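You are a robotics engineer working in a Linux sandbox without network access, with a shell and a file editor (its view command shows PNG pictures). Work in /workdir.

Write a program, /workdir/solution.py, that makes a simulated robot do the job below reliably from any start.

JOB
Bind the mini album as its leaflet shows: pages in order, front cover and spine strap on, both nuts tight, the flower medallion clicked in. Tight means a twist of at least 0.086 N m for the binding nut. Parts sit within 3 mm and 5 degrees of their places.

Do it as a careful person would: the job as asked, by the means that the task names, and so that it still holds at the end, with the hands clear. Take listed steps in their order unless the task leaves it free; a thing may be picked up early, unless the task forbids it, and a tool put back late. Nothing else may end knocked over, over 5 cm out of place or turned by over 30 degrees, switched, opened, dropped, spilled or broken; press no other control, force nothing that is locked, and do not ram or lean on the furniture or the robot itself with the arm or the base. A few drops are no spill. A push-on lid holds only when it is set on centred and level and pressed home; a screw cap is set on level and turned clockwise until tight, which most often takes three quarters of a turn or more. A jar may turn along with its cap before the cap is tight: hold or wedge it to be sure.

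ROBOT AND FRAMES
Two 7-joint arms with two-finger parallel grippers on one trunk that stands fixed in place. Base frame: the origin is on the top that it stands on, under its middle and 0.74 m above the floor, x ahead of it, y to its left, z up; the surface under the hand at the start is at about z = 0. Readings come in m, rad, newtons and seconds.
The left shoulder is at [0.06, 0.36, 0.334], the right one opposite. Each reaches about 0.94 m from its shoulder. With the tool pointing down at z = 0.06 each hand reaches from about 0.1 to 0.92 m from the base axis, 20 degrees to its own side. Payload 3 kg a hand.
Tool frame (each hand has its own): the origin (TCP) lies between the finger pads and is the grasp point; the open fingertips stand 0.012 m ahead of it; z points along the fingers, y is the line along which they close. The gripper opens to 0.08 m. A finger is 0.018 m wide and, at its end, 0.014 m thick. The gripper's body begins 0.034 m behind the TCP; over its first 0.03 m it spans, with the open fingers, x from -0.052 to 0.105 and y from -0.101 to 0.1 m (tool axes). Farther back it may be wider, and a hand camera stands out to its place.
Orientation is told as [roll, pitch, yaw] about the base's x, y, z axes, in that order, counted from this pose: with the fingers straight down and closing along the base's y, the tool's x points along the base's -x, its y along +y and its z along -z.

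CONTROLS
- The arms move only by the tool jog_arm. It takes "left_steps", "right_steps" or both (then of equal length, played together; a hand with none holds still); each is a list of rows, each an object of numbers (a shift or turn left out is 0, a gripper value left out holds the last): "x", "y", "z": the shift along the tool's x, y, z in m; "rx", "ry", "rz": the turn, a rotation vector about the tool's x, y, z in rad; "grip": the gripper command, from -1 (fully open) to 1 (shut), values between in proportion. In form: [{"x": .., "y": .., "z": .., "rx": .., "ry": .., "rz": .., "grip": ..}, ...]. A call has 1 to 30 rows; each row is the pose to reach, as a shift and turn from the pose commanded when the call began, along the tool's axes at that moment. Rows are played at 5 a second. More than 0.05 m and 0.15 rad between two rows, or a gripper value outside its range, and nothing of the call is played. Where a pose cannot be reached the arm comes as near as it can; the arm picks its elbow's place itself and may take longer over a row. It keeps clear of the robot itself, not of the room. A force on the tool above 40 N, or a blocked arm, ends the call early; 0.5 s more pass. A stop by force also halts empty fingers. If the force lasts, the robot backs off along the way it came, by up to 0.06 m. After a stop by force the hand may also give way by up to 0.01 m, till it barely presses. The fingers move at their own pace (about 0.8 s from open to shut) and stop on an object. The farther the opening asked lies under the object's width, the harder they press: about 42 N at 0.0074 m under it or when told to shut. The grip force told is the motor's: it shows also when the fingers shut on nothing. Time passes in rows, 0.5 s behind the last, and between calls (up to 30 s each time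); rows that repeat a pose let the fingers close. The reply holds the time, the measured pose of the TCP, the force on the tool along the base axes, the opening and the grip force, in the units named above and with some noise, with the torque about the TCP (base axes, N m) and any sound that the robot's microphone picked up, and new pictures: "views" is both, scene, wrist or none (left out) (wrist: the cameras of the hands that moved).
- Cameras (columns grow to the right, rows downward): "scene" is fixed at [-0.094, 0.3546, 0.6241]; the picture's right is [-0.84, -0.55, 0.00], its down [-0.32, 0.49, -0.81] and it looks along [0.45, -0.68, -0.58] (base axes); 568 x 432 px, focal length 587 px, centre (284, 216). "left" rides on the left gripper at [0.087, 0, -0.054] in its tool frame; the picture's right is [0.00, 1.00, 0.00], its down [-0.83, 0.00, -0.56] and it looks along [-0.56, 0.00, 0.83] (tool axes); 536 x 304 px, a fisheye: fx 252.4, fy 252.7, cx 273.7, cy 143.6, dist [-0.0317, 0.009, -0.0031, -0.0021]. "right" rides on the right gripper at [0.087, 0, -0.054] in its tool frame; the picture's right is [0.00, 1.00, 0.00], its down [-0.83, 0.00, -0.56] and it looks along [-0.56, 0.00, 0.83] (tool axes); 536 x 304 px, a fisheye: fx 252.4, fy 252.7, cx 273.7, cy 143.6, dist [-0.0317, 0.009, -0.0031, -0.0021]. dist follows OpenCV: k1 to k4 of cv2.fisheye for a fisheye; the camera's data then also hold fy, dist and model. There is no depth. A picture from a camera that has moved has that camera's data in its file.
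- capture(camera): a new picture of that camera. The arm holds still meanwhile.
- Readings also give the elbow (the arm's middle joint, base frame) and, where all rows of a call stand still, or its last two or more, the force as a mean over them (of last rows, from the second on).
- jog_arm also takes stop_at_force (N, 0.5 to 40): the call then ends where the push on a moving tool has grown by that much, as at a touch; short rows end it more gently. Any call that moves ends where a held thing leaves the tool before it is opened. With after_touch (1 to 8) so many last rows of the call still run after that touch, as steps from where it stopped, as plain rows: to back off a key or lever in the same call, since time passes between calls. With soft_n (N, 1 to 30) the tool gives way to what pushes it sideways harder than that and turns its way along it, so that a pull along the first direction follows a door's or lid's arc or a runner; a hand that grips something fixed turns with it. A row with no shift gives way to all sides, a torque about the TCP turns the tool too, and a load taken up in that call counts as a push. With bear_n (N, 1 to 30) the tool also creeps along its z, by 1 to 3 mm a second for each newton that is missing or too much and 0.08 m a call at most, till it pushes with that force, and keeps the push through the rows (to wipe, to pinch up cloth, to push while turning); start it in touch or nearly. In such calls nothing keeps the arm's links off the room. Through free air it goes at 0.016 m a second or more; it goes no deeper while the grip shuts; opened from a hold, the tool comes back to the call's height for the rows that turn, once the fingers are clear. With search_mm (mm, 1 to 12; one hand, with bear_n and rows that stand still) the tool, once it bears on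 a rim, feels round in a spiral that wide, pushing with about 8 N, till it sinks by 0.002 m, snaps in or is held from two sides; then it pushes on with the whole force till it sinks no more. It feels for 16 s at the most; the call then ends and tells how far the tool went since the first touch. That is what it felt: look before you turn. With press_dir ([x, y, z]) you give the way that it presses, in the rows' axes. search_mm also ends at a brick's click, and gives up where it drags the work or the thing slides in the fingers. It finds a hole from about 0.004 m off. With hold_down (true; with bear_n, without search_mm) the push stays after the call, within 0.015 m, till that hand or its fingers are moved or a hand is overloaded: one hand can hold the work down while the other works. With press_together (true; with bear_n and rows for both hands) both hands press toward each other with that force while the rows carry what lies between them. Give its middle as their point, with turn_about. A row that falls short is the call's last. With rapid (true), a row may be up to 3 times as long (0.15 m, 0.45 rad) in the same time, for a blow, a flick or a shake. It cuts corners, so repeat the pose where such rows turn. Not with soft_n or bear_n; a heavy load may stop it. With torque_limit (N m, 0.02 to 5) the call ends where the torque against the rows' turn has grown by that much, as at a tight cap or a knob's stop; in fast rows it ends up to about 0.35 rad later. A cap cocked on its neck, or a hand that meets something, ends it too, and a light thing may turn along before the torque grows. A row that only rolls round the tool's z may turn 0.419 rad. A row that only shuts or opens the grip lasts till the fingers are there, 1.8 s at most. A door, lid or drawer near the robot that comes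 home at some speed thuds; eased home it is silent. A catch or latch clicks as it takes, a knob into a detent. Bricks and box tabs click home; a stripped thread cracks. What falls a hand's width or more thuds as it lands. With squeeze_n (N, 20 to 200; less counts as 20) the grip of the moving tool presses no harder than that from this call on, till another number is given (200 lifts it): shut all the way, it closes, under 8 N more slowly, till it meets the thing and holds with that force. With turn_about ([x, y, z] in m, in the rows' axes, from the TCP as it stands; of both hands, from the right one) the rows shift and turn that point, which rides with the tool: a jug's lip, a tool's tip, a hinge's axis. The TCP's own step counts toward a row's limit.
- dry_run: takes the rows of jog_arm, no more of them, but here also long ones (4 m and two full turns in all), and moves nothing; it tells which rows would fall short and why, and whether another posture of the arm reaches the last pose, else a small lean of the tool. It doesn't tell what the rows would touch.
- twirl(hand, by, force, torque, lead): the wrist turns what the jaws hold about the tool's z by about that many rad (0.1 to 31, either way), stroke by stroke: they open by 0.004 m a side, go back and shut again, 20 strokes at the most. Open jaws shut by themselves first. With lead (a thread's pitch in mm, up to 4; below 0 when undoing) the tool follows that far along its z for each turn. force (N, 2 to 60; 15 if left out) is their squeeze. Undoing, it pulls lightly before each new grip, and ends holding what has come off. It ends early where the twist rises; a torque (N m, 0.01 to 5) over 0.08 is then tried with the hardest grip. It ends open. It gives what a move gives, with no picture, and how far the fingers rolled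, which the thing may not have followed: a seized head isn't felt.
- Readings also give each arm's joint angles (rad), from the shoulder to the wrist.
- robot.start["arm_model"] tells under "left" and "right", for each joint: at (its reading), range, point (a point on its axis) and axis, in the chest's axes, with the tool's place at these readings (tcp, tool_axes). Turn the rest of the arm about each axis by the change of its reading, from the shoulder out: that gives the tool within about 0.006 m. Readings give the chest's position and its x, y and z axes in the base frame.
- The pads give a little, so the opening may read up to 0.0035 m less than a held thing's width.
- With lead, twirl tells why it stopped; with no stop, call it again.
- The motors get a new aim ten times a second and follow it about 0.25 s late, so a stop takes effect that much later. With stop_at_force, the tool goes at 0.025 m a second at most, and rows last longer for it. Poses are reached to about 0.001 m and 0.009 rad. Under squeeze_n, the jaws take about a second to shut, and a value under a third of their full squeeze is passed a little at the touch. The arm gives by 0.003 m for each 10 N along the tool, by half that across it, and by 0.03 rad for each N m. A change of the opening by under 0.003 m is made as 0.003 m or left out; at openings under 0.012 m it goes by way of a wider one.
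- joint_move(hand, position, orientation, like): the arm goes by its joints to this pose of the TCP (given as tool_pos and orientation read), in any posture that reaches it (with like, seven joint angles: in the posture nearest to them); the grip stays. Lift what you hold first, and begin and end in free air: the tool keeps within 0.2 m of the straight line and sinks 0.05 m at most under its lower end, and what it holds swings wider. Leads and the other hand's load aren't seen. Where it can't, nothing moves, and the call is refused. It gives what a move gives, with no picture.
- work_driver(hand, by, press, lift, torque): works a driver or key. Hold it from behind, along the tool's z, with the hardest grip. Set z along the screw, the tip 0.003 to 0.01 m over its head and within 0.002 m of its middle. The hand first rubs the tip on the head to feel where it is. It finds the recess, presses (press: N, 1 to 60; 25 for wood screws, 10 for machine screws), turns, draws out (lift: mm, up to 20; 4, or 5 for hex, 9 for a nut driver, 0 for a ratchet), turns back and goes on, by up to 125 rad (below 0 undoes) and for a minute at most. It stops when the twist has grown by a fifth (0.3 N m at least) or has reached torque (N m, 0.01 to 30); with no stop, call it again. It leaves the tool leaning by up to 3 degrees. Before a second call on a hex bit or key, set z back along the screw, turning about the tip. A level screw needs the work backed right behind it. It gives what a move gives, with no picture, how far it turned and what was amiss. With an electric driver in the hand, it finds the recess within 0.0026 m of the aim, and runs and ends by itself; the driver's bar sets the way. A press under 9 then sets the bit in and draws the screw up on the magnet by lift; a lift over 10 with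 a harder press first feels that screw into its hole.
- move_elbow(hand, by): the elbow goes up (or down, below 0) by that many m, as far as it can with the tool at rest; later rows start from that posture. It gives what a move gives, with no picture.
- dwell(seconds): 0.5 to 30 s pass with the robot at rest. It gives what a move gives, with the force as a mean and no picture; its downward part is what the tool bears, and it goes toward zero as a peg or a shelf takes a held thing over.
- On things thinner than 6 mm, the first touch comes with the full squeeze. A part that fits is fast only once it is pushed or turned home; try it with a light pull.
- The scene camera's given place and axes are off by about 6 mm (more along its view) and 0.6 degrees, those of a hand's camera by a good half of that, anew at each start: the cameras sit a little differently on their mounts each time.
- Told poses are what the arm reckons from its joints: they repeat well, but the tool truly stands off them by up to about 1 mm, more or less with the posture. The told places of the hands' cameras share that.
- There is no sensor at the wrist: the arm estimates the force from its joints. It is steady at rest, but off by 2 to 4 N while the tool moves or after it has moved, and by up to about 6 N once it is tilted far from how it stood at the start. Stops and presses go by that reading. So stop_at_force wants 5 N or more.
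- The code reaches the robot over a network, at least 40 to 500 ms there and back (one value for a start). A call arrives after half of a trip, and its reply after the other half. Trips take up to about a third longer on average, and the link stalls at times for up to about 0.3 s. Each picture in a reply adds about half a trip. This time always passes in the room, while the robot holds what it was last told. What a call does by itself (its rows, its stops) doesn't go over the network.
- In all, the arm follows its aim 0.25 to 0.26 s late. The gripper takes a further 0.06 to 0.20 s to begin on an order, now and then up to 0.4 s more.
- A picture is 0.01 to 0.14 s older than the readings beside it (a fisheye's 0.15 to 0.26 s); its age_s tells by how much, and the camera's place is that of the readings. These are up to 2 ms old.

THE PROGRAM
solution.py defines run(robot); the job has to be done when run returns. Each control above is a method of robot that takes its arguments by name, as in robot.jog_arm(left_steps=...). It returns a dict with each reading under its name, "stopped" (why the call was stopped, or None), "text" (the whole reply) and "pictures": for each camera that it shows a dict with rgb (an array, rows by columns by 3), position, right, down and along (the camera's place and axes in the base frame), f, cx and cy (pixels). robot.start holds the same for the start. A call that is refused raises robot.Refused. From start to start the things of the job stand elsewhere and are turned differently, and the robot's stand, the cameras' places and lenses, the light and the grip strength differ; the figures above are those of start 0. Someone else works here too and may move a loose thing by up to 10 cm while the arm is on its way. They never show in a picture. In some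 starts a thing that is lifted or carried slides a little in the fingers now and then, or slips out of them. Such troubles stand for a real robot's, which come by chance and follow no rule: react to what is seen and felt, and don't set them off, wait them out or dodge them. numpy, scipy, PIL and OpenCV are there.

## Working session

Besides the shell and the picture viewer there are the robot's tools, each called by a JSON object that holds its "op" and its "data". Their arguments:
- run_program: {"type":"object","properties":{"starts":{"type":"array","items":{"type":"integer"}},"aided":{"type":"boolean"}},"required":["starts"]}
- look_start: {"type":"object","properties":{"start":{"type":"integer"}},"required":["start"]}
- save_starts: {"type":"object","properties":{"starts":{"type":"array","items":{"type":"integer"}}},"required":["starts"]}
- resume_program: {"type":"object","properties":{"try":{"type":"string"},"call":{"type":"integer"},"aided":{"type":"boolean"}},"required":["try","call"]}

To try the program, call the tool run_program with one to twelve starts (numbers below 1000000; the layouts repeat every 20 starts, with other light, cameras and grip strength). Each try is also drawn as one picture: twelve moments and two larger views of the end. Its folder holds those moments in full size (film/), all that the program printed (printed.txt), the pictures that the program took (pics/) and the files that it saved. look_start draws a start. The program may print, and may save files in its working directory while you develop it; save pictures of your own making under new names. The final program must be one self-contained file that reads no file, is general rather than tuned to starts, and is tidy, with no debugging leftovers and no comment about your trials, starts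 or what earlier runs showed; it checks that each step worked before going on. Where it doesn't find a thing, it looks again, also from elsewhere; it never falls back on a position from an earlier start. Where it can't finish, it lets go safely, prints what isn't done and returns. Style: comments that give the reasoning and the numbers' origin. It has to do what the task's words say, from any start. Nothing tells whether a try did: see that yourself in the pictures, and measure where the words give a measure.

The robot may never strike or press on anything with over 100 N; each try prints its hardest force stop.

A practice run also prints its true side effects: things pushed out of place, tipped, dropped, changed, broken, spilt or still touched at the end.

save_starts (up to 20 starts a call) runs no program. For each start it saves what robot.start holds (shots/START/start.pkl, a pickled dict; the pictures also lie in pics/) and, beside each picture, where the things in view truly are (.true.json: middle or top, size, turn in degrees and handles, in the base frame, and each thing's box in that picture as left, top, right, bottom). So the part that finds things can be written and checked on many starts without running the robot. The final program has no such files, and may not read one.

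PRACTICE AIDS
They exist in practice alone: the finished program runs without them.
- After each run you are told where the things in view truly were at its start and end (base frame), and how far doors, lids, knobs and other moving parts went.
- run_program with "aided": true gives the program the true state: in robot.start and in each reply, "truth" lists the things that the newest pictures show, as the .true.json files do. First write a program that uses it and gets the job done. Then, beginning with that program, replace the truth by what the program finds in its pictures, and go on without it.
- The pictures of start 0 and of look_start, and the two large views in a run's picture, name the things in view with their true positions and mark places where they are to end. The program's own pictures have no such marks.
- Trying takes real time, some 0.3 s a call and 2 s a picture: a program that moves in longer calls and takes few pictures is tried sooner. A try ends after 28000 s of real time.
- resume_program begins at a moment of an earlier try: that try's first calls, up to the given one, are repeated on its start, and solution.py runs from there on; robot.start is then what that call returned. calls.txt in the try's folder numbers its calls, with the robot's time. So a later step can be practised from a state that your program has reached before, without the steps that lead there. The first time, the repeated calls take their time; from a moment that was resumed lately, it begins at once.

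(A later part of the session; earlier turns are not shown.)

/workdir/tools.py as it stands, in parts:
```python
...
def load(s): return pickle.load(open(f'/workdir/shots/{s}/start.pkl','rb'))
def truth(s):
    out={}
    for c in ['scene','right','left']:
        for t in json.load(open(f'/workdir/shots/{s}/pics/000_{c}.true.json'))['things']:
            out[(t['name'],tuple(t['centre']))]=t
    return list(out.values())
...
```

```bash
cd /workdir && ls && wc -l s/*.py && cat s/a_head.py s/b_view.py s/c_shapes.py
```

```text
dev.py
mount.pkl
pics
runs
s
shots
solution.py
src
start0
t1.py
t2.py
t3.py
t4.py
t5.py
t6.py
t7.py
tools.py
v
   47 s/a_head.py
   46 s/b_view.py
  130 s/c_shapes.py
   87 s/c_z.py
  160 s/d_motion.py
   39 s/z_d2.py
   26 s/z_d3.py
  535 total
"""Bind the mini album: pages in the leaflet's order, front cover, strap, two nuts, medallion.

Lengths are metres, angles radians, all in the base frame unless said otherwise. A hand's pose is
[x, y, z, yaw, pitch, roll]; at yaw 0 the hand camera rides behind the fingers and looks along +x.
A positive pitch lifts the camera side. A part's pose is a 4 x 4 matrix.
"""
import cv2
import numpy as np
from scipy.optimize import least_squares
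from scipy.spatial.transform import Rotation

MM = 0.001


class Trouble(Exception):
    """A step did not work out; the text says which."""


def frame(pose):
    """The 4 x 4 matrix of [x, y, z, yaw, pitch, roll]; angles left out are zero."""
    pose = np.r_[pose, np.zeros(6 - len(pose))]
    matrix = np.eye(4)
    matrix[:3, :3] = Rotation.from_euler("ZYX", pose[3:]).as_matrix()
    matrix[:3, 3] = pose[:3]
    return matrix


def pose_of(matrix):
    return np.r_[matrix[:3, 3], Rotation.from_matrix(matrix[:3, :3]).as_euler("ZYX")]


def apply(matrix, points):
    return np.asarray(points) @ matrix[:3, :3].T + matrix[:3, 3]


def wrap(angle):
    return (angle + np.pi) % (2 * np.pi) - np.pi


def at_height(pose, z):
    return np.r_[pose[:2], z, pose[3:]]


def gap(a, b):
    """Distance of two places as seen from above."""
    return float(np.hypot(a[0] - b[0], a[1] - b[1]))


# ------------------------------------------------------------------------------------ pictures

class View:
    """A picture of a hand camera (fisheye), with the geometry to measure in it."""

    def __init__(self, picture, mount):
        axes = np.array([picture["right"], picture["down"], picture["along"]]).T
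        self.told = np.eye(4)
        self.told[:3, :3] = Rotation.from_matrix(axes).as_matrix()
        self.told[:3, 3] = picture["position"]
        self.focal = np.array([picture["f"], picture["fy"]])
        self.centre = np.array([picture["cx"], picture["cy"]])
        self.distortion = np.r_[picture["dist"][::-1], 1]
        self.remount(mount)
        # On a logarithmic scale a shadow only adds a constant; the 12 keeps the grain of dark
        # pixels small. The grey top fills most of any picture and gives the colour cast.
        shades = np.log(picture["rgb"].astype(np.float32) + 12)
        tints = (shades - shades.mean(2, keepdims=True))[(picture["rgb"].min(2) > 40)
                                                         & (picture["rgb"].max(2) < 240)][::7]
        cast = np.zeros(3, np.float32)
        for radius in (0.25, 0.15, 0.1, 0.06, 0.06):
            near = np.linalg.norm(tints - cast, axis=1) < radius
            cast = np.median(tints[near], axis=0) if near.any() else cast
        self.shades = shades - cast

    def remount(self, mount):
        """Correct the told camera pose by a shift and a turn in the camera's own axes."""
        self.place = self.told[:3, 3] + self.told[:3, :3] @ mount[:3]
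        self.axes = self.told[:3, :3] @ Rotation.from_rotvec(mount[3:]).as_matrix()

    def project(self, points):
        local = (points - self.place) @ self.axes
        sideways = np.hypot(local[..., 0], local[..., 1]) + 1e-12
        angle = np.arctan2(sideways, local[..., 2])
        scale = angle * np.polyval(self.distortion, np.minimum(angle, 1.3) ** 2) / sideways
        return local[..., :2] * scale[..., None] * self.focal + self.centre

    def sample(self, points):
        """Log colours at a two-dimensional array of points, and which of them are in view."""
        pixels = self.project(points).astype(np.float32)
        height, width = self.shades.shape[:2]
        seen = (pixels > 1).all(-1) & (pixels[..., 0] < width - 2) & (pixels[..., 1] < height - 2)
        seen &= np.linalg.norm((pixels - self.centre) / self.focal, axis=-1) < 0.98  # image circle
        return cv2.remap(self.shades, pixels, None, cv2.INTER_CUBIC, borderMode=cv2.BORDER_REPLICATE), seen


def solve(residuals, spread):
    """Robust least squares. Residuals come in standard deviations; `spread` is how far each
    unknown is expected to be from zero."""
    spread = np.asarray(spread, float)
    x = np.zeros(len(spread))
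    for turn in range(8):
        miss = residuals(x)
        slopes = np.array([residuals(x + d) - miss for d in np.eye(len(x)) * 1e-6]).T / 1e-6
        tolerance = max(2.0, np.median(np.abs(miss)) * 0.7 ** turn * 3)
        weights = 1 / (1 + (miss / tolerance) ** 2)
        normal = slopes.T @ (weights[:, None] * slopes) + np.diag(spread ** -2)
        x -= np.linalg.solve(normal, slopes.T @ (weights * miss) + x / spread ** 2)
    return x


def line(start, end, count, normal, weight=1.0):
    """Edge features (x, y, z, normal x, normal y, weight) along a straight edge, in mm."""
    return [(*(np.add(start, np.subtract(end, start) * t)), 0, *normal, weight)
            for t in (np.arange(count) + 0.5) / count]


def circle(x, y, radius, count, weight=1.0, z=0):
    angles = np.arange(count) * 2 * np.pi / count
    return [(x + radius * c, y + radius * s, z, c, s, weight) for c, s in zip(np.cos(angles), np.sin(angles))]


def outline(x, y, along, across, weight):
    return (line((-x, y), (x, y), along, (0, 1), weight) + line((-x, -y), (x, -y), along, (0, -1), weight)
            + line((x, -y), (x, y), across, (1, 0), weight) + line((-x, -y), (-x, y), across, (-1, 0), weight))


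class Shape:
    """What a part shows on its top face: spots (motifs, holes) and edges, in mm from its middle.

    A spot is (x, y, radius, +1 if lighter than its ground or -1 if darker, weight).
    """

    def __init__(self, spots, edges):
        self.spots = np.array(spots, float).reshape(-1, 5) * [MM, MM, MM, 1, 1]
        self.edges = np.array(edges, float).reshape(-1, 6) * [MM, MM, MM, 1, 1, 1]

    def find_spots(self, view, pose):
        """Where the spots' centres appear, in the part's frame, and which were found."""
        steps = np.linspace(-1.8, 1.8, 25)
        patch = np.dstack([*np.meshgrid(steps, steps), np.zeros((25, 25))]).reshape(-1, 3)
        reach = np.linalg.norm(patch, axis=1)
        centres = np.c_[self.spots[:, :2], np.zeros(len(self.spots))]
        for _ in range(2):
            points = centres[:, None] + patch * self.spots[:, 2, None, None]
            shades, seen = view.sample(apply(pose, points))
            grey = np.exp(shades).mean(2)
            ring = (reach > 1.35) & (reach < 1.8)
            # The ground is a slope, as the hand's own soft shadow often crosses the part.
            terms = np.c_[patch[:, :2], np.ones(len(patch))]
            ground = np.linalg.lstsq(terms[ring], np.log(grey[:, ring]).T, rcond=None)[0].T @ terms.T
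            signal = (grey / np.exp(ground) - 1) * self.spots[:, 3, None]
            peak = np.percentile(signal[:, reach < 1.2], 92, axis=1)
            mass = np.clip(signal - 0.3 * peak[:, None], 0, None) * (reach < 1.4)
            centres = (mass[..., None] * points).sum(1) / (mass.sum(1)[:, None] + 1e-12)
        found = seen.all(1) & (peak > 0.02) & (peak > 1.5 * np.median(np.abs(signal[:, ring]), axis=1))
        return centres, found

    def find_edges(self, view, pose, reach):
        """Where the edges appear, within `reach` along their normals, and which were found."""
        normals = np.c_[self.edges[:, 3:5], np.zeros(len(self.edges))]
        tangents = np.cross([0, 0, 1], normals)
        steps = np.linspace(-1, 1, 41) * (reach + MM)
        points = self.edges[:, None, :3] + normals[:, None] * steps[:, None]
        strips = [view.sample(apply(pose, points + tangents[:, None] * t * MM)) for t in (-0.7, 0, 0.7)]
        colours = np.mean([np.exp(shades) for shades, _ in strips], axis=0)
        slope = np.linalg.norm(np.gradient(colours, axis=1), axis=2) / colours.mean((1, 2))[:, None]
        slope = cv2.GaussianBlur(slope, (0, 1), 0.25 * MM / (steps[1] - steps[0]))
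        crest = (slope > np.roll(slope, 1, 1)) & (slope >= np.roll(slope, -1, 1))
        crest[:, [0, -1]] = False
        merit = slope * crest * np.exp(-(steps / reach) ** 2)
        rows, best = np.arange(len(slope)), merit.argmax(1).clip(1, 39)
        before, top, after = (slope[rows, best + k] for k in (-1, 0, 1))
        shift = steps[best] + (steps[1] - steps[0]) * (after - before) / (4 * top - 2 * before - 2 * after + 1e-12)
        found = strips[1][1].all(1) & crest[rows, best] & (top / (steps[1] - steps[0]) * MM > 0.06)
        return self.edges[:, :3] + normals * shift[:, None], found

    def matches(self, view, pose, reach=1.5 * MM):
        """Each feature found as: model point, its pixel, and the weighted pixel direction in
        which it counts. Also the share of all features that lie where the pose puts them."""
        points, pixels, ways, good = [], [], [], []
        if len(self.spots):
            seen_at, found = self.find_spots(view, pose)
            model = np.c_[self.spots[:, :2], np.zeros(len(found))]
            for way in np.eye(2):
                points.append(model[found])
                pixels.append(view.project(apply(pose, seen_at[found])))
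                ways.append(way * self.spots[found, 4:])
            good.append(found & (self.slack(view, pose, model, seen_at) < 1))
        seen_at, found = self.find_edges(view, pose, reach)
        model, along = self.edges[:, :3], np.c_[-self.edges[:, 4], self.edges[:, 3], 0 * found] * MM
        tangent = view.project(apply(pose, model + along)) - view.project(apply(pose, model))
        across = tangent[:, ::-1] * [1, -1] / np.linalg.norm(tangent, axis=1)[:, None]
        points.append(model[found])
        pixels.append(view.project(apply(pose, seen_at[found])))
        ways.append((across * self.edges[:, 5:])[found])
        good.append(found & (self.slack(view, pose, model, seen_at) < 1))
        return np.vstack(points), np.vstack(pixels), np.vstack(ways), np.concatenate(good).mean()

    @staticmethod
    def slack(view, pose, model, seen_at):
        """Misfit in units of what counts as a match: 0.6 mm or 0.8 pixels, whichever is more."""
        pixels = np.linalg.norm(view.project(apply(pose, model)) - view.project(apply(pose, seen_at)), axis=1)
        return np.minimum(pixels / 0.8, np.linalg.norm(model - seen_at, axis=1) / (0.6 * MM))

    def fit(self, views, pose, spread):
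        """The pose that fits the views best, near the given one, and the share that matches.

        `spread` tells how far off the given pose may be: in the part's x, y, z, yaw, pitch, roll.
        """
        change = np.zeros(6)
        for reach in (3 * MM, 1.5 * MM, MM):
            found = [self.matches(view, pose @ frame(change), reach) for view in views]
            if sum(len(f[0]) for f in found) < 6:
                return pose, 0.0
            change = solve(lambda x: misfit(views, found, pose @ frame(x)), spread)
        pose = pose @ frame(change)
        return pose, min(self.matches(view, pose, MM)[3] for view in views)


def misfit(views, found, pose):
    """Residuals of matched features; a good one is placed to about 0.25 pixels."""
    return np.concatenate([((view.project(apply(pose, points)) - pixels) * ways).sum(1) / 0.25
                           for view, (points, pixels, ways, _) in zip(views, found)])
```

```bash
cd /workdir && cat s/c_z.py s/d_motion.py s/z_d3.py && cat tools.py dev.py t5.py
```

```text
def cues(view, middle, half, z, cell):
    """Maps of what tells parts apart, seen from above on the plane at height z."""
    xs, ys = (np.arange(m - h, m + h, cell) for m, h in zip(middle, half))
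    points = np.dstack([*np.meshgrid(xs, ys, indexing="ij"), np.full((len(xs), len(ys)), z)])
    shades, seen = view.sample(points)

    def blur(image, size):
        return cv2.GaussianBlur(image, (0, 0), size * MM / cell)

    light = shades.mean(2)
    tint = -np.diff(shades, axis=2)  # red over green, green over blue
    dots = blur(light, 1.5) - blur(light, 4.5)
    maps = {name: np.exp(-((blur(tint, 2) - colour) ** 2).sum(2) / (0.45 * np.hypot(*colour)) ** 2)
            for name, colour in TINTS.items()}
    maps["dots"] = np.clip(dots / (2.5 * blur(np.abs(dots), 10) + 0.01), -1, 1)
    maps["pale"] = np.clip((light - blur(light, 25) + tint[..., 1]) / 0.25, 0, 1)
    glare = np.clip((shades[..., 0] - 5.35) / 0.15, 0, 1)
    maps["brass"] = np.maximum(np.clip((tint[..., 1] - 0.22) / 0.25, 0, 1) * (tint[..., 0] > -0.05), glare)
    maps["dark"] = np.clip((blur(light, 3.5) - blur(light, 1)) / 0.2, -1, 1)
    maps["face"] = np.clip((tint[..., 0] - np.abs(tint[..., 1] - 0.05) + 0.1) / 0.15, 0, 1)
    return points, {name: image * seen for name, image in maps.items()}


def sweep(view, part, middle, half, z):
    """Poses at which the part's template suits the picture best: (score, pose), best first."""
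    cell = part.cell * MM
    points, maps = cues(view, middle, half, z, cell)
    size = int(max(np.abs(spots).max() for _, _, spots in part.template) * 1.2 / part.cell) + 2
    peaks = []
    for yaw in part.yaws:
        score = 0
        for name in {name for name, _, _ in part.template}:
            kernel = np.zeros((2 * size + 1, 2 * size + 1), np.float32)
            for _, weight, spots in (term for term in part.template if term[0] == name):
                cells = np.round(spots @ frame([0, 0, 0, yaw])[:2, :2].T / part.cell).astype(int) + size
                np.add.at(kernel, tuple(cells.T), weight / len(spots))
            score = score + cv2.filter2D(maps[name].astype(np.float32), -1, kernel, borderType=cv2.BORDER_CONSTANT)
        tops = np.argwhere((score == cv2.dilate(score, np.ones((5, 5)))) & (score > part.least))
        peaks += [(score[i, j], np.r_[points[i, j], yaw]) for i, j in tops]
    kept = []
    for score, pose in sorted(peaks, key=lambda peak: -peak[0])[:300]:
        if all(gap(pose, other) > 8 * MM or abs(wrap(pose[3] - other[3])) > 0.4 for _, other in kept):
            kept.append((score, pose))
    return [(score, frame(pose)) for score, pose in kept[:5]]


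TINTS = {"red": (0.76, -0.06), "green": (-0.32, 0.28), "yellow": (0.24, 0.76), "purple": (0.32, -0.47), "navy": (-0.11, -0.22)}
POSTS = np.array([[32, 21, 0], [-32, 21, 0]]) * MM


def box(x, y0, y1, inner=None):
    """Points of a rectangle, in mm; with `inner`, only of a band of that width around it."""
    margin = inner or 0
    grid = np.mgrid[-x - margin:x + margin + 0.1, y0 - margin:y1 + margin + 0.1].reshape(2, -1).T
    outside = np.maximum(np.abs(grid[:, 0]) - x, np.maximum(y0 - grid[:, 1], grid[:, 1] - y1))
    return grid[outside > 1.5] if inner else grid


def ring(inner, outer):
    grid = np.mgrid[-outer:outer + 0.1:0.5, -outer:outer + 0.1:0.5].reshape(2, -1).T
    return grid[(np.hypot(*grid.T) >= inner) & (np.hypot(*grid.T) <= outer)]


class Part:
    pass


def card(name, light, phase):
    back = name == "back"
    grid = np.array([(12.5 * row, 6.25 * (row % 2) + 12.5 * column) for row in range(-3, 4) for column in range(-3, 3)]) + phase
    grid = grid[(grid[:, 1] > -23) & (grid[:, 1] < (19 if back else 8))]
    if name == "navy":
        grid = grid[np.hypot(grid[:, 0], grid[:, 1] + 8) > 21]
    spots = [(x, y, 3.2, light, 1) for x, y in grid]
    edges = outline(50, 29, 5, 3, 0.03)
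    template = [("dots", 0.5 * light, grid), ("dots", -0.5 * light, np.r_[grid + [6, 0], grid - [6, 0]])]
    if back:
        template += [("pale", 0.6, box(46, -25, 25, 3.5)), ("pale", -0.6, box(50, -29, 29, 6))]
    else:
        spots += [(x, 21, 2.8, -1, 0.03) for x in (-32, 32)]
        edges += line((-50, 12.5), (50, 12.5), 4, (0, 1), 0.03)
        template += [(name, 0.7, box(48, -27, 10)), (name, -0.7, box(50, -29, 12.5, 8))]
    part = Part()
    part.shape, part.template, part.yaws, part.cell, part.least = Shape(spots, edges), template, np.radians(np.arange(-180, 180, 5)), 2, 0.35
    return part
PARTS = {n: card(n, l, p) for n, l, p in [("back", -1, (0.25, 4.3)), ("navy", 1, (-0.9, -0.3)), ("yellow", -1, (-0.9, -0.3)), ("red", 1, (0.55, -0.3)), ("green", 1, (-0.9, -0.3)), ("purple", 1, (0.55, -0.3))]}

# ---------------------------------------------------------------------------------------- arms

TOOL_AXES = np.diag([-1.0, 1.0, -1.0])  # the tool's axes at yaw = pitch = roll = 0
CARRY_Z = 0.065  # a held part clears the tallest kit part (0.035) and has little way to fall
HIGH_Z = 0.17  # fingertips clear the glue brush (0.122) of the kit next door


class Arm:
    """One arm: its kinematics, routes that the robot has checked, and moves to given poses."""

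    def __init__(self, robot, side):
        self.robot, self.side, self.reading = robot, side, robot.start
        model = robot.start["arm_model"][side]
        chest = np.array(robot.start["chest position"])
        self.zero, self.limits = np.array(model["at"]), np.array(model["range"])
        self.axes, self.pivots = np.array(model["axis"]), np.array(model["point"]) + chest
        self.tcp, self.tool = np.array(model["tcp"]) + chest, np.array(model["tool_axes"]).T
        self.base = self.pivots[0, :2]
        self.pose = self.unwind(self.measured())  # the commanded pose, which rows start from

    def read(self, name):
        return self.reading[f"{self.side}_{name}"]

    def measured(self):
        return np.r_[self.read("tool_pos"), self.read("orientation")[::-1]]

    def wrist_roll(self, pose):
        """Joint 7 for this pose, with the elbow upright and the tool about vertical."""
        away = pose[:2] - self.base
        return self.axes[0, 2] * (np.arctan2(away[1], away[0]) - pose[3])

    def unwind(self, pose):
        """The same pose with the one yaw, of those a full turn apart, that suits joint 7."""
        pose = np.array(pose, float)
        off = self.wrist_roll(pose) - self.limits[6].mean()
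        pose[3] += self.axes[0, 2] * (off - wrap(off))
        return pose

    def chain(self, joints):
        """TCP, tool axes, and each joint's axis and pivot at these joint angles."""
        turns = Rotation.from_rotvec(self.axes * (joints - self.zero)[:, None]).as_matrix()
        turn, shift, axes, pivots = np.eye(3), np.zeros(3), [], []
        for axis, pivot, own in zip(self.axes, self.pivots, turns):
            axes.append(turn @ axis)
            pivots.append(turn @ pivot + shift)
            shift, turn = turn @ (pivot - own @ pivot) + shift, turn @ own
        return turn @ self.tcp + shift, turn @ self.tool, np.array(axes), np.array(pivots)

    def at_ease(self, pose):
        """Whether the pose is reached with the elbow upright and no joint near its end.

        Near a joint's end the controller swings the elbow out, blind to the room.
        """
        roll = self.wrist_roll(pose)
        joints = np.array([roll + self.axes[0, 2] * pose[3], 0.3, 0, 2.0, 0, 1.0, roll])
        wanted, free = frame(pose)[:3, :3] @ TOOL_AXES, [0, 1, 3, 4, 5, 6]
        for _ in range(25):
            tcp, tool, axes, pivots = self.chain(joints)
            miss = np.r_[pose[:3] - tcp, Rotation.from_matrix(wanted @ tool.T).as_rotvec()]
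            if np.linalg.norm(miss) < 2 * MM:
                room = np.minimum(joints - self.limits[:, 0], self.limits[:, 1] - joints)
                return room.min() > 0.05 and room[6] > 0.25 and joints[3] > 0.55
            jacobian = np.c_[np.cross(axes, tcp - pivots), axes].T[:, free]
            step = np.linalg.solve(jacobian.T @ jacobian + 1e-4 * np.eye(6), jacobian.T @ miss)
            joints[free] += step * min(1, 0.5 / np.abs(step).max())
        return False

    def rows(self, poses):
        """Rows for jog_arm; a turn keeps growing beyond half a turn instead of flipping."""
        axes = frame(self.pose)[:3, :3] @ TOOL_AXES
        rows, last = [], np.zeros(3)
        for pose in poses:
            turn = Rotation.from_matrix(axes.T @ frame(pose)[:3, :3] @ TOOL_AXES).as_rotvec()
            other = turn * (1 - 2 * np.pi / max(np.linalg.norm(turn), 1e-9))
            last = min(turn, other, key=lambda t: np.linalg.norm(t - last))
            values = np.r_[axes.T @ (pose[:3] - self.pose[:3]), last]
            rows.append(dict(zip(("x", "y", "z", "rx", "ry", "rz"), map(float, values))))
        return rows

    def clear(self, poses):
        """The robot's own word on whether it can follow these poses without meeting itself."""
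        try:
            reply = self.robot.dry_run(**{self.side + "_steps": self.rows(poses)})
        except self.robot.Refused:
            return False
        return "fall short" not in reply["text"]

    def ways(self, start, goal):
        """Ways from pose to pose: up, across and down; they differ in where the hand turns."""
        z = max(CARRY_Z, min(max(start[2], goal[2]), HIGH_Z))
        a, b = at_height(start, max(start[2], z)), at_height(goal, max(goal[2], z))
        radius = min(0.33, gap(a, self.base), gap(b, self.base))
        # The hand is 0.2 m wide, so it turns on the half of the way that is farther from the
        # leaflets, which stand beyond the pages.
        late = a[0] > b[0]
        for begin, end, bulge in ((0.5, 1, 0), (0.25, 0.75, 0), (0.5, 0.75, 0.06), (0.25, 0.5, 0.06)):
            if not late:
                begin, end = 1 - end, 1 - begin
            way = [a]
            for part in (0.25, 0.5, 0.75, 1):
                place = a[:3] + part * (b[:3] - a[:3])
                room = max(0, 0.27 - place[0])  # bulge away from the mast, never up to the pages
                place[0] += min(bulge, room) * (part < 1)
                away = place[:2] - self.base
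                place[:2] = self.base + away * max(1, radius / np.linalg.norm(away))
                turned = np.clip((part - begin) / (end - begin), 0, 1)
                way.append(np.r_[place, a[3:] + turned * (b[3:] - a[3:])])
            yield way + [goal]

    def route(self, *goals):
        """A checked list of poses that visits the goals in turn, or None."""
        goals = [self.unwind(goal) for goal in goals]
        if not all(self.at_ease(goal) for goal in goals):
            return None
        path = [self.pose]
        for goal in goals:
            way = next((w for w in self.ways(path[-1], goal) if self.clear(path[1:] + w)), None)
            if way is None:
                return None
            path += way
        return path[1:]

    def jog(self, poses, grips=None, **options):
        """Play up to 30 poses; returns whether the last one was commanded without a stop."""
        rows = self.rows(poses)
        for row, opening in zip(rows, grips or []):
            if opening is not None:
                row["grip"] = float(np.clip(1 - 2 * opening / 0.08, -1, 1))
        self.reading = self.robot.jog_arm(**{self.side + "_steps": rows}, **options)
        # A press may leave the tool some millimetres short of its aim, but never sideways.
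        done = not self.reading["stopped"] and gap(self.measured(), poses[-1]) < 6 * MM
        done = done and abs(self.measured()[2] - poses[-1][2]) < 15 * MM
        if done:
            self.pose = np.array(poses[-1], float)
        else:
            self.pose = self.unwind(self.measured())
        return done

    def move(self, *goals, step=0.04, opening=None, **options):
        """Straight moves through the goals, in rows of at most `step` and 0.13 rad."""
        poses, last = [], self.pose
        for goal in goals:
            change = np.array(goal) - last
            count = int(np.ceil(max(np.linalg.norm(change[:3]) / step, np.linalg.norm(change[3:]) / 0.13)))
            poses += [last + change * (i + 1) / count for i in range(count)]
            last = np.array(goal, float)
        poses.append(last)
        return all(self.jog(poses[i:i + 30], [opening], **options) for i in range(0, len(poses), 30))

    def travel(self, goal, opening=None):
        """Go to a pose by a checked route; returns whether the hand got there."""
        path = self.route(goal)
        return path is not None and self.move(*path, opening=opening)

    def park(self):
        """Out of the other arm's way: high up, straight ahead of the own shoulder."""
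        home = np.r_[0.40, self.base[1], 0.50, 0, 0, 0]
        return np.linalg.norm(self.pose - home) < 0.01 or self.travel(home)

import pickle, json
LOG=open('log.txt','w')
def log(*a): print(*a,file=LOG,flush=True)
def run(robot):
    L=Arm(robot,'left'); R=Arm(robot,'right'); T={}
    def note(tr):
        for t in tr or []:
            l=T.setdefault(t['name'],[])
            if all(gap(t['centre'],u['centre'])>0.004 for u in l): l.append(t)
    note(robot.start['truth'])
    def cap(A,name):
        rep=robot.capture(camera=A.side); note(rep.get('truth'))
        pickle.dump(dict(pic=rep['pictures'][A.side],truth=rep.get('truth'),cmd=A.pose,side=A.side,meas=A.measured()),open(name+'.pkl','wb'))
        log(name,A.side,np.round(A.pose,3).tolist(),A.read('joint angles'),A.read('elbow'),A.reading['time'])
    def look(name,qs,arms=None):
        for A,q in qs:
            if A.at_ease(A.unwind(q)):
                O=R if A is L else L
                if not O.park(): log('no park')
                if A.travel(q): cap(A,name); return True
        log('skip',name); return False
    R.park(); look('s4',[(L,np.r_[0.28,-0.1,0.2,0,0.5,0])])
    c=T['album back cover'][0]['centre']; json.dump(T,open('T.json','w'))
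    for i,(yaw,z,f,s) in enumerate([(0,.09,.02,0),(0,.06,.0,.05),(0,.06,.0,-.05),(-0.8,.06,.01,0),(-1.6,.06,0,.04),(-1.6,.09,.03,-.04),(-2.4,.06,.01,0),(-3,.06,0,.04),(-3,.09,.03,-.04),(0,.05,0,0)]):
        look(f'b{i}',[(L,np.r_[apply(frame([c[0],c[1],z,yaw]),[f,s,0]),yaw,0,0])])
        L.reading=robot.dwell(seconds=1.0); cap(L,f'c{i}')
import pickle, json, numpy as np, cv2
def load(s): return pickle.load(open(f'/workdir/shots/{s}/start.pkl','rb'))
def truth(s):
    out={}
    for c in ['scene','right','left']:
        for t in json.load(open(f'/workdir/shots/{s}/pics/000_{c}.true.json'))['things']:
            out[(t['name'],tuple(t['centre']))]=t
    return list(out.values())
def save(name,rgb,k=1):
    if k!=1: rgb=cv2.resize(rgb,None,fx=k,fy=k,interpolation=cv2.INTER_CUBIC)
    cv2.imwrite(name,np.ascontiguousarray(rgb[:,:,::-1]) if rgb.ndim==3 else rgb)
def montage(ims,n):
    h=max(i.shape[0] for i in ims); w=max(i.shape[1] for i in ims)
    rows=(len(ims)+n-1)//n
    M=np.zeros((rows*h,n*w,3),np.uint8)
    for k,i in enumerate(ims):
        if i.ndim==2: i=np.dstack([i]*3)
        M[k//n*h:k//n*h+i.shape[0],k%n*w:k%n*w+i.shape[1]]=i
    return M
import glob
def last(pat='*'): return sorted(glob.glob(f'/workdir/runs/*start{pat}'))[-1]
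def pk(d,n): return pickle.load(open(f'{d}/{n}.pkl','rb'))
def show(d,names,n=3,k=1.2,out='v/a.png',crop=None):
    ims=[]
    for x in names:
        p=list(pk(d,x)['pictures'].values())[0]; im=p['rgb']
        if 'dist' in p: im=im[::-1,::-1]
        if crop: im=im[crop[0]:crop[1],crop[2]:crop[3]]
        im=cv2.resize(im,None,fx=k,fy=k,interpolation=cv2.INTER_CUBIC); cv2.putText(im,x,(5,20),0,0.6,(255,255,0),2); ims.append(im)
    save(out,montage(ims,n))
def showc(d,names,n=3,k=1.0,out='/workdir/v/a.png'):
    ims=[]
    for x in names:
        try: p=pk(d,x)['pic']
        except Exception as e: continue
        im=p['rgb'][::-1,::-1]
        im=cv2.resize(im,None,fx=k,fy=k,interpolation=cv2.INTER_CUBIC); cv2.putText(im,x,(5,20),0,0.6,(255,255,0),2); ims.append(im)
    save(out,montage(ims,n))
from tools import *
import os,re
for f in sorted(glob.glob('/workdir/s/[a-c]_*.py')): exec(open(f).read())
RUNS=sorted(glob.glob('/workdir/runs/015_*')+glob.glob('/workdir/runs/02[01]_*'))
NAMES=['green','purple','navy','yellow','red']
def TT(d):
    T=json.load(open(d+'/T.json')); o={}
    P=sorted(T['album page']+T['album front cover'],key=lambda t:-t['centre'][1])
    def f(t,z): return frame([t['centre'][0],t['centre'][1],z,np.radians(t['yaw']+90)])
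    for n,t in zip(NAMES,P): o[n]=[f(t,.019 if n=='navy' else .0184)]
    o['back']=[f(T['album back cover'][0],.0027)]
    o['nut']=[f(t,.020) for t in T.get('binding nut',[])]
    o['strap']=[f(T['spine strap'][0],.018)]
    o['medallion']=[f(t,t['centre'][2]+.007) for t in T['flower medallion'][:1]]
    return o
def views(d,pat='.*'):
    for f in sorted(glob.glob(d+'/*.pkl')):
        n=os.path.basename(f)[:-4]
        if re.fullmatch(pat,n): yield n,pk(d,n)
def rgb8(sh): return np.clip(np.exp(sh)-12,0,255).astype(np.uint8)
from dev import *
import collections,time
LOOSE=[.005,.005,.004,.1,.02,.02]
def locate(v,part,P):
    c=[(s,)+part.shape.fit([v],p,LOOSE) for s,p in sweep(v,part,P[:2,3],(.11,.11),P[2,3])]
    c=[x for x in c if abs(wrap(pose_of(x[1])[3]-pose_of(P)[3]))<1]
    return max(c,key=lambda x:x[2]) if c else None
def calib(vs,part,pose):
    shape=part.shape
    poses=[locate(v,part,pose)[1:] for v in vs]
    found=[shape.matches(v,p[0]) for v,p in zip(vs,poses)]
    def res(x):
        for v in vs: v.remount(x[:6])
        return misfit(vs,found,pose@frame(x[6:]))
    x=solve(res,[.003]*3+[.006]*3+[.02,.02,1e-5,.2,1e-5,1e-5]); r=res(x)
    return x[:6],pose@frame(x[6:]),np.median(np.abs(r))*.25,[round(float(p[1]),2) for p in poses]
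if __name__=='__main__':
  MOUNT={}
  for d in RUNS:
    T=TT(d); vs=[View(p['pic'],np.zeros(6)) for n,p in views(d,'b.')]
    if len(vs)<2: continue
    t=time.time(); m,P,r,q=calib(vs,PARTS['back'],T['back'][0]); MOUNT[d]=(m,P)
    o=''
    for v in vs:
        p,qq=PARTS['back'].shape.fit([v],P,LOOSE); o+=str(np.round(pose_of(np.linalg.inv(P)@p)*1000,1).tolist())
    print(d[-7:],np.round(m*1000,1),'err',np.round((pose_of(np.linalg.inv(T['back'][0])@P)*1000)[[0,1,3]],1),'%.2f'%r,q,o,'%.1f'%(time.time()-t))
  pickle.dump(MOUNT,open('mount.pkl','wb'))
```

View /workdir/start0/pics/000_scene.png

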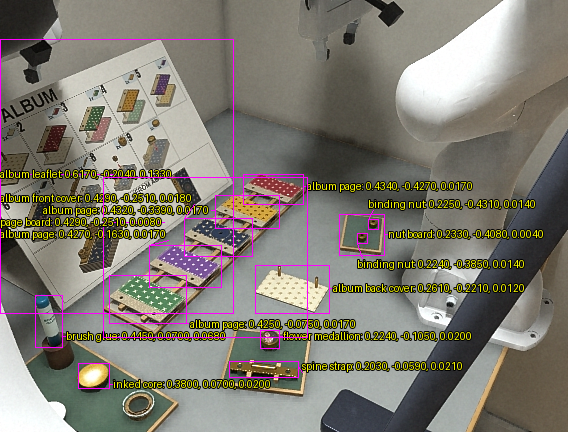

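```bash
cd /workdir && cat > lay.py <<'E'
from tools import *
for s in range(20):
    T=truth(s); o=f'L{s:2d}'
    def g(n): return [t for t in T if t['name']==n]
    for n,k in (('album back cover','B'),('album front cover','F'),('binding nut','N'),('spine strap','S'),('flower medallion','M')):
        seen=[]
        for t in g(n):
            c=t['centre']
            if any(np.hypot(c[0]-q[0],c[1]-q[1])<.004 for q in seen): continue
            seen.append(c)
            o+=f" {k}({c[0]:.3f},{c[1]:.3f}"+(f",{(t['yaw']+90+180)%360-180:.0f})" if k in 'BFS' else ')')
    print(o)
E
python lay.py; ls src; cat src/e3.py | head -150; ls shots/0 shots/0/pics; python -c "
from tools import *
s=load(0); print(s.keys()); print(s['pictures']['left'].keys()); print(s['arm_model']['left'])"
```

```text
L 0 B(0.261,-0.221,-173) F(0.429,-0.251,2) N(0.224,-0.385) N(0.225,-0.431) S(0.203,-0.059,25) M(0.224,-0.105)
L 1 B(0.266,-0.117,168) F(0.434,-0.126,2) N(0.178,-0.249) N(0.207,-0.284) S(0.234,0.051,7) M(0.241,0.001)
L 2 B(0.163,-0.083,-4) F(0.308,-0.121,0) N(0.105,-0.170) N(0.117,-0.218) S(0.163,0.062,21) M(0.181,0.016)
L 3 B(0.271,-0.089,-24) F(0.435,-0.128,0) N(0.273,-0.221) N(0.284,-0.286) S(0.303,0.081,-7) M(0.297,0.031)
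L 4 B(0.245,-0.128,13) F(0.433,-0.161,3) N(0.292,-0.248) N(0.293,-0.298) S(0.162,0.034,28) M(0.186,-0.010)
L 5 B(0.189,-0.060,-12) F(0.321,-0.150,2) N(0.108,-0.160) N(0.097,-0.195) S(0.134,0.087,-3) M(0.132,0.037)
L 6 B(0.201,-0.082,29) F(0.381,-0.111,2) N(0.210,-0.233) N(0.190,-0.278) S(0.222,0.081,-10) M(0.213,0.032)
L 7 B(0.232,-0.121,-2) F(0.370,-0.138,-2) S(0.214,0.071,-36) M(0.185,0.030)
L 8 B(0.240,-0.078,8) F(0.370,-0.152,3) S(0.199,0.094,-3) M(0.197,0.044)
L 9 B(0.231,-0.104,73) F(0.384,-0.116,-2) N(0.250,-0.224) N(0.245,-0.305) S(0.202,0.106,-26) M(0.180,0.061)
L10 B(0.259,-0.169,2) F(0.409,-0.157,0) N(0.214,-0.291) N(0.240,-0.334) S(0.263,-0.023,21) M(0.281,-0.070)
L11 B(0.187,-0.067,-25) F(0.364,-0.093,-1) S(0.165,0.085,8) M(0.172,0.035)
L12 B(0.128,-0.079,-108) F(0.327,-0.072,-1) S(0.188,0.117,-20) M(0.171,0.070)
L13 B(0.179,-0.071,-162) F(0.377,-0.065,2) N(0.143,-0.167) N(0.110,-0.225) S(0.203,0.090,-26) M(0.181,0.046)
L14 B(0.230,-0.324,-94) F(0.427,-0.340,-3) N(0.223,-0.507) N(0.219,-0.536) S(0.244,-0.139,27) M(0.267,-0.183)
L15 B(0.292,-0.173,-5) F(0.437,-0.164,0) N(0.197,-0.255) N(0.204,-0.305) S(0.153,-0.031,4) M(0.166,-0.071)
L16 B(0.278,-0.112,-9) F(0.431,-0.164,4) N(0.300,-0.232) N(0.280,-0.277) S(0.247,0.048,4) M(0.243,-0.015)
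L17 B(0.283,-0.132,1) F(0.423,-0.160,3) N(0.300,-0.224) N(0.274,-0.267) S(0.184,0.007,-14) M(0.172,-0.042)
L18 B(0.232,-0.115,8) F(0.361,-0.073,-1) N(0.203,-0.205) N(0.210,-0.254) S(0.182,0.072,17) M(0.197,0.025)
L19 B(0.159,-0.081,10) F(0.326,-0.154,-4) N(0.123,-0.171) N(0.119,-0.221) S(0.170,0.124,-20) M(0.153,0.077)
G.py
cam0.py
d1.py
e1.py
e2.py
e3.py
e4.py
ik0.py
lib0.py
lib1.py
motion0.py
r1.py
r2.py
def run(robot):
    st=dict(robot.start); R=Arm(robot,'right',st); L=Arm(robot,'left',st)
    T={}
    for t in robot.start['truth']: T.setdefault(t['name'],[]).append(t)
    L.go([0.45,0.35,0.35])
    P=sorted(T['album page'],key=lambda t:t['centre'][1])
    b=T['album back cover'][0]; bc=np.array(b['centre']); by=np.radians(b['yaw']+90)
    ey=np.array([-np.sin(by),np.cos(by),0]); ex=np.array([np.cos(by),np.sin(by),0])
    R.go([0.35,-0.25,0.2],down(0),grip=gripval(0.072))
    for k,pg in enumerate([P[0],P[3],P[1],P[2],T['album front cover'][0],T['spine strap'][0]]):
        c=np.array(pg['centre']); yaw=np.radians(pg['yaw']+90); strap=k==5
        R.go([c[0],c[1],0.06],down(yaw),grip=gripval(0.03 if strap else 0.072),say=False)
        R.go([c[0],c[1],0.0255],down(yaw),step=0.01)
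        R.grip(0,8,squeeze_n=20)
        if strap: R.cap('strap_g')
        R.go([c[0],c[1],0.06],down(yaw),step=0.01,say=False)
        t=bc+(0.021*ey if strap else 0)
        R.go(np.r_[t[:2],0.06],down(by),say=False); R.go(np.r_[t[:2],0.038],down(by))
        R.go(np.r_[t[:2],0.017+0.0024*k+(0.0005 if strap else 0)],down(by),step=0.003)
        if strap: R.cap('strap_p')
        R.grip(0.03 if strap else 0.07); R.go(np.r_[t[:2],0.06],down(by),step=0.01,say=False)
    R.cap('stack')
    R.go([0.35,-0.25,0.2],down(0)); R.go([0.35,-0.5,0.25],down(0))
    L.go([0.33,0.0,0.25],down(0),grip=gripval(0.035))
    n=np.array(T['binding nut'][0]['centre']); post=bc+0.021*ey+0.032*ex
    L.go(np.r_[n[:2],0.08],down(0)); L.go(np.r_[n[:2],0.04],down(0)); L.cap('nut_pre')
    L.go(np.r_[n[:2],0.0235],down(0),step=0.005); L.grip(0,8,squeeze_n=20); L.cap('nut_g')
    L.go(np.r_[n[:2],0.06],down(0),step=0.01); L.cap('nut_l')
    L.go(np.r_[post[:2],0.06],down(0)); L.go(np.r_[post[:2],0.045],down(0)); L.cap('nut_over')
    for z in np.arange(0.041,0.036,-0.001): L.go(np.r_[post[:2],z],down(0))
    L.cap('nut_on')
shots/0:
pics
start.pkl

shots/0/pics:
000_left.json
000_left.png
000_left.true.json
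000_right.json
000_right.png
000_right.true.json
000_scene.json
000_scene.png
000_scene.true.json
dict_keys(['stopped', 'text', 'time', 'left_tool_pos', 'left_orientation', 'left_contact_force', 'left_moment', 'left_opening', 'left_finger_force', 'left_joint angles', 'left_elbow', 'right_tool_pos', 'right_orientation', 'right_contact_force', 'right_moment', 'right_opening', 'right_finger_force', 'right_joint angles', 'right_elbow', 'chest position', 'chest axes', 'pictures', 'arm_model'])
dict_keys(['position', 'right', 'down', 'along', 'f', 'cx', 'cy', 'fy', 'dist', 'model', 'age_s', 'rgb'])
{'at': [0.59184, 0.54576, 0.07226, 1.35315, -0.03927, 1.24494, 0.66741], 'range': [[-2.86234, 2.86234], [-1.72788, 1.72788], [-2.86234, 2.86234], [0.10472, 3.03687], [-2.86234, 2.86234], [-0.57596, 3.12414], [-3.64774, 2.07694]], 'point': [[0.06, 0.36, 0.0], [0.06, 0.36, 0.0], [0.1961, 0.2685, 0.2701], [0.2512, 0.2243, 0.2274], [0.5599, -0.0142, 0.1822], [0.5599, -0.0142, 0.1822], [0.629, -0.0686, 0.0751]], 'axis': [[0.0, 0.0, -1.0], [0.5578, 0.83, 0.0], [-0.4308, 0.2896, -0.8547], [0.6075, 0.7934, -0.0374], [-0.7446, 0.5853, 0.321], [0.6179, 0.7862, -0.0002], [0.0009, -0.0004, 1.0]], 'slides': [False, False, False, False, False, False, False], 'tcp': [0.6289, -0.0685, -0.0249], 'tool_axes': [[-1.0, -0.0013, 0.0009], [-0.0013, 1.0, 0.0004], [-0.0009, 0.0004, -1.0]]}
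```

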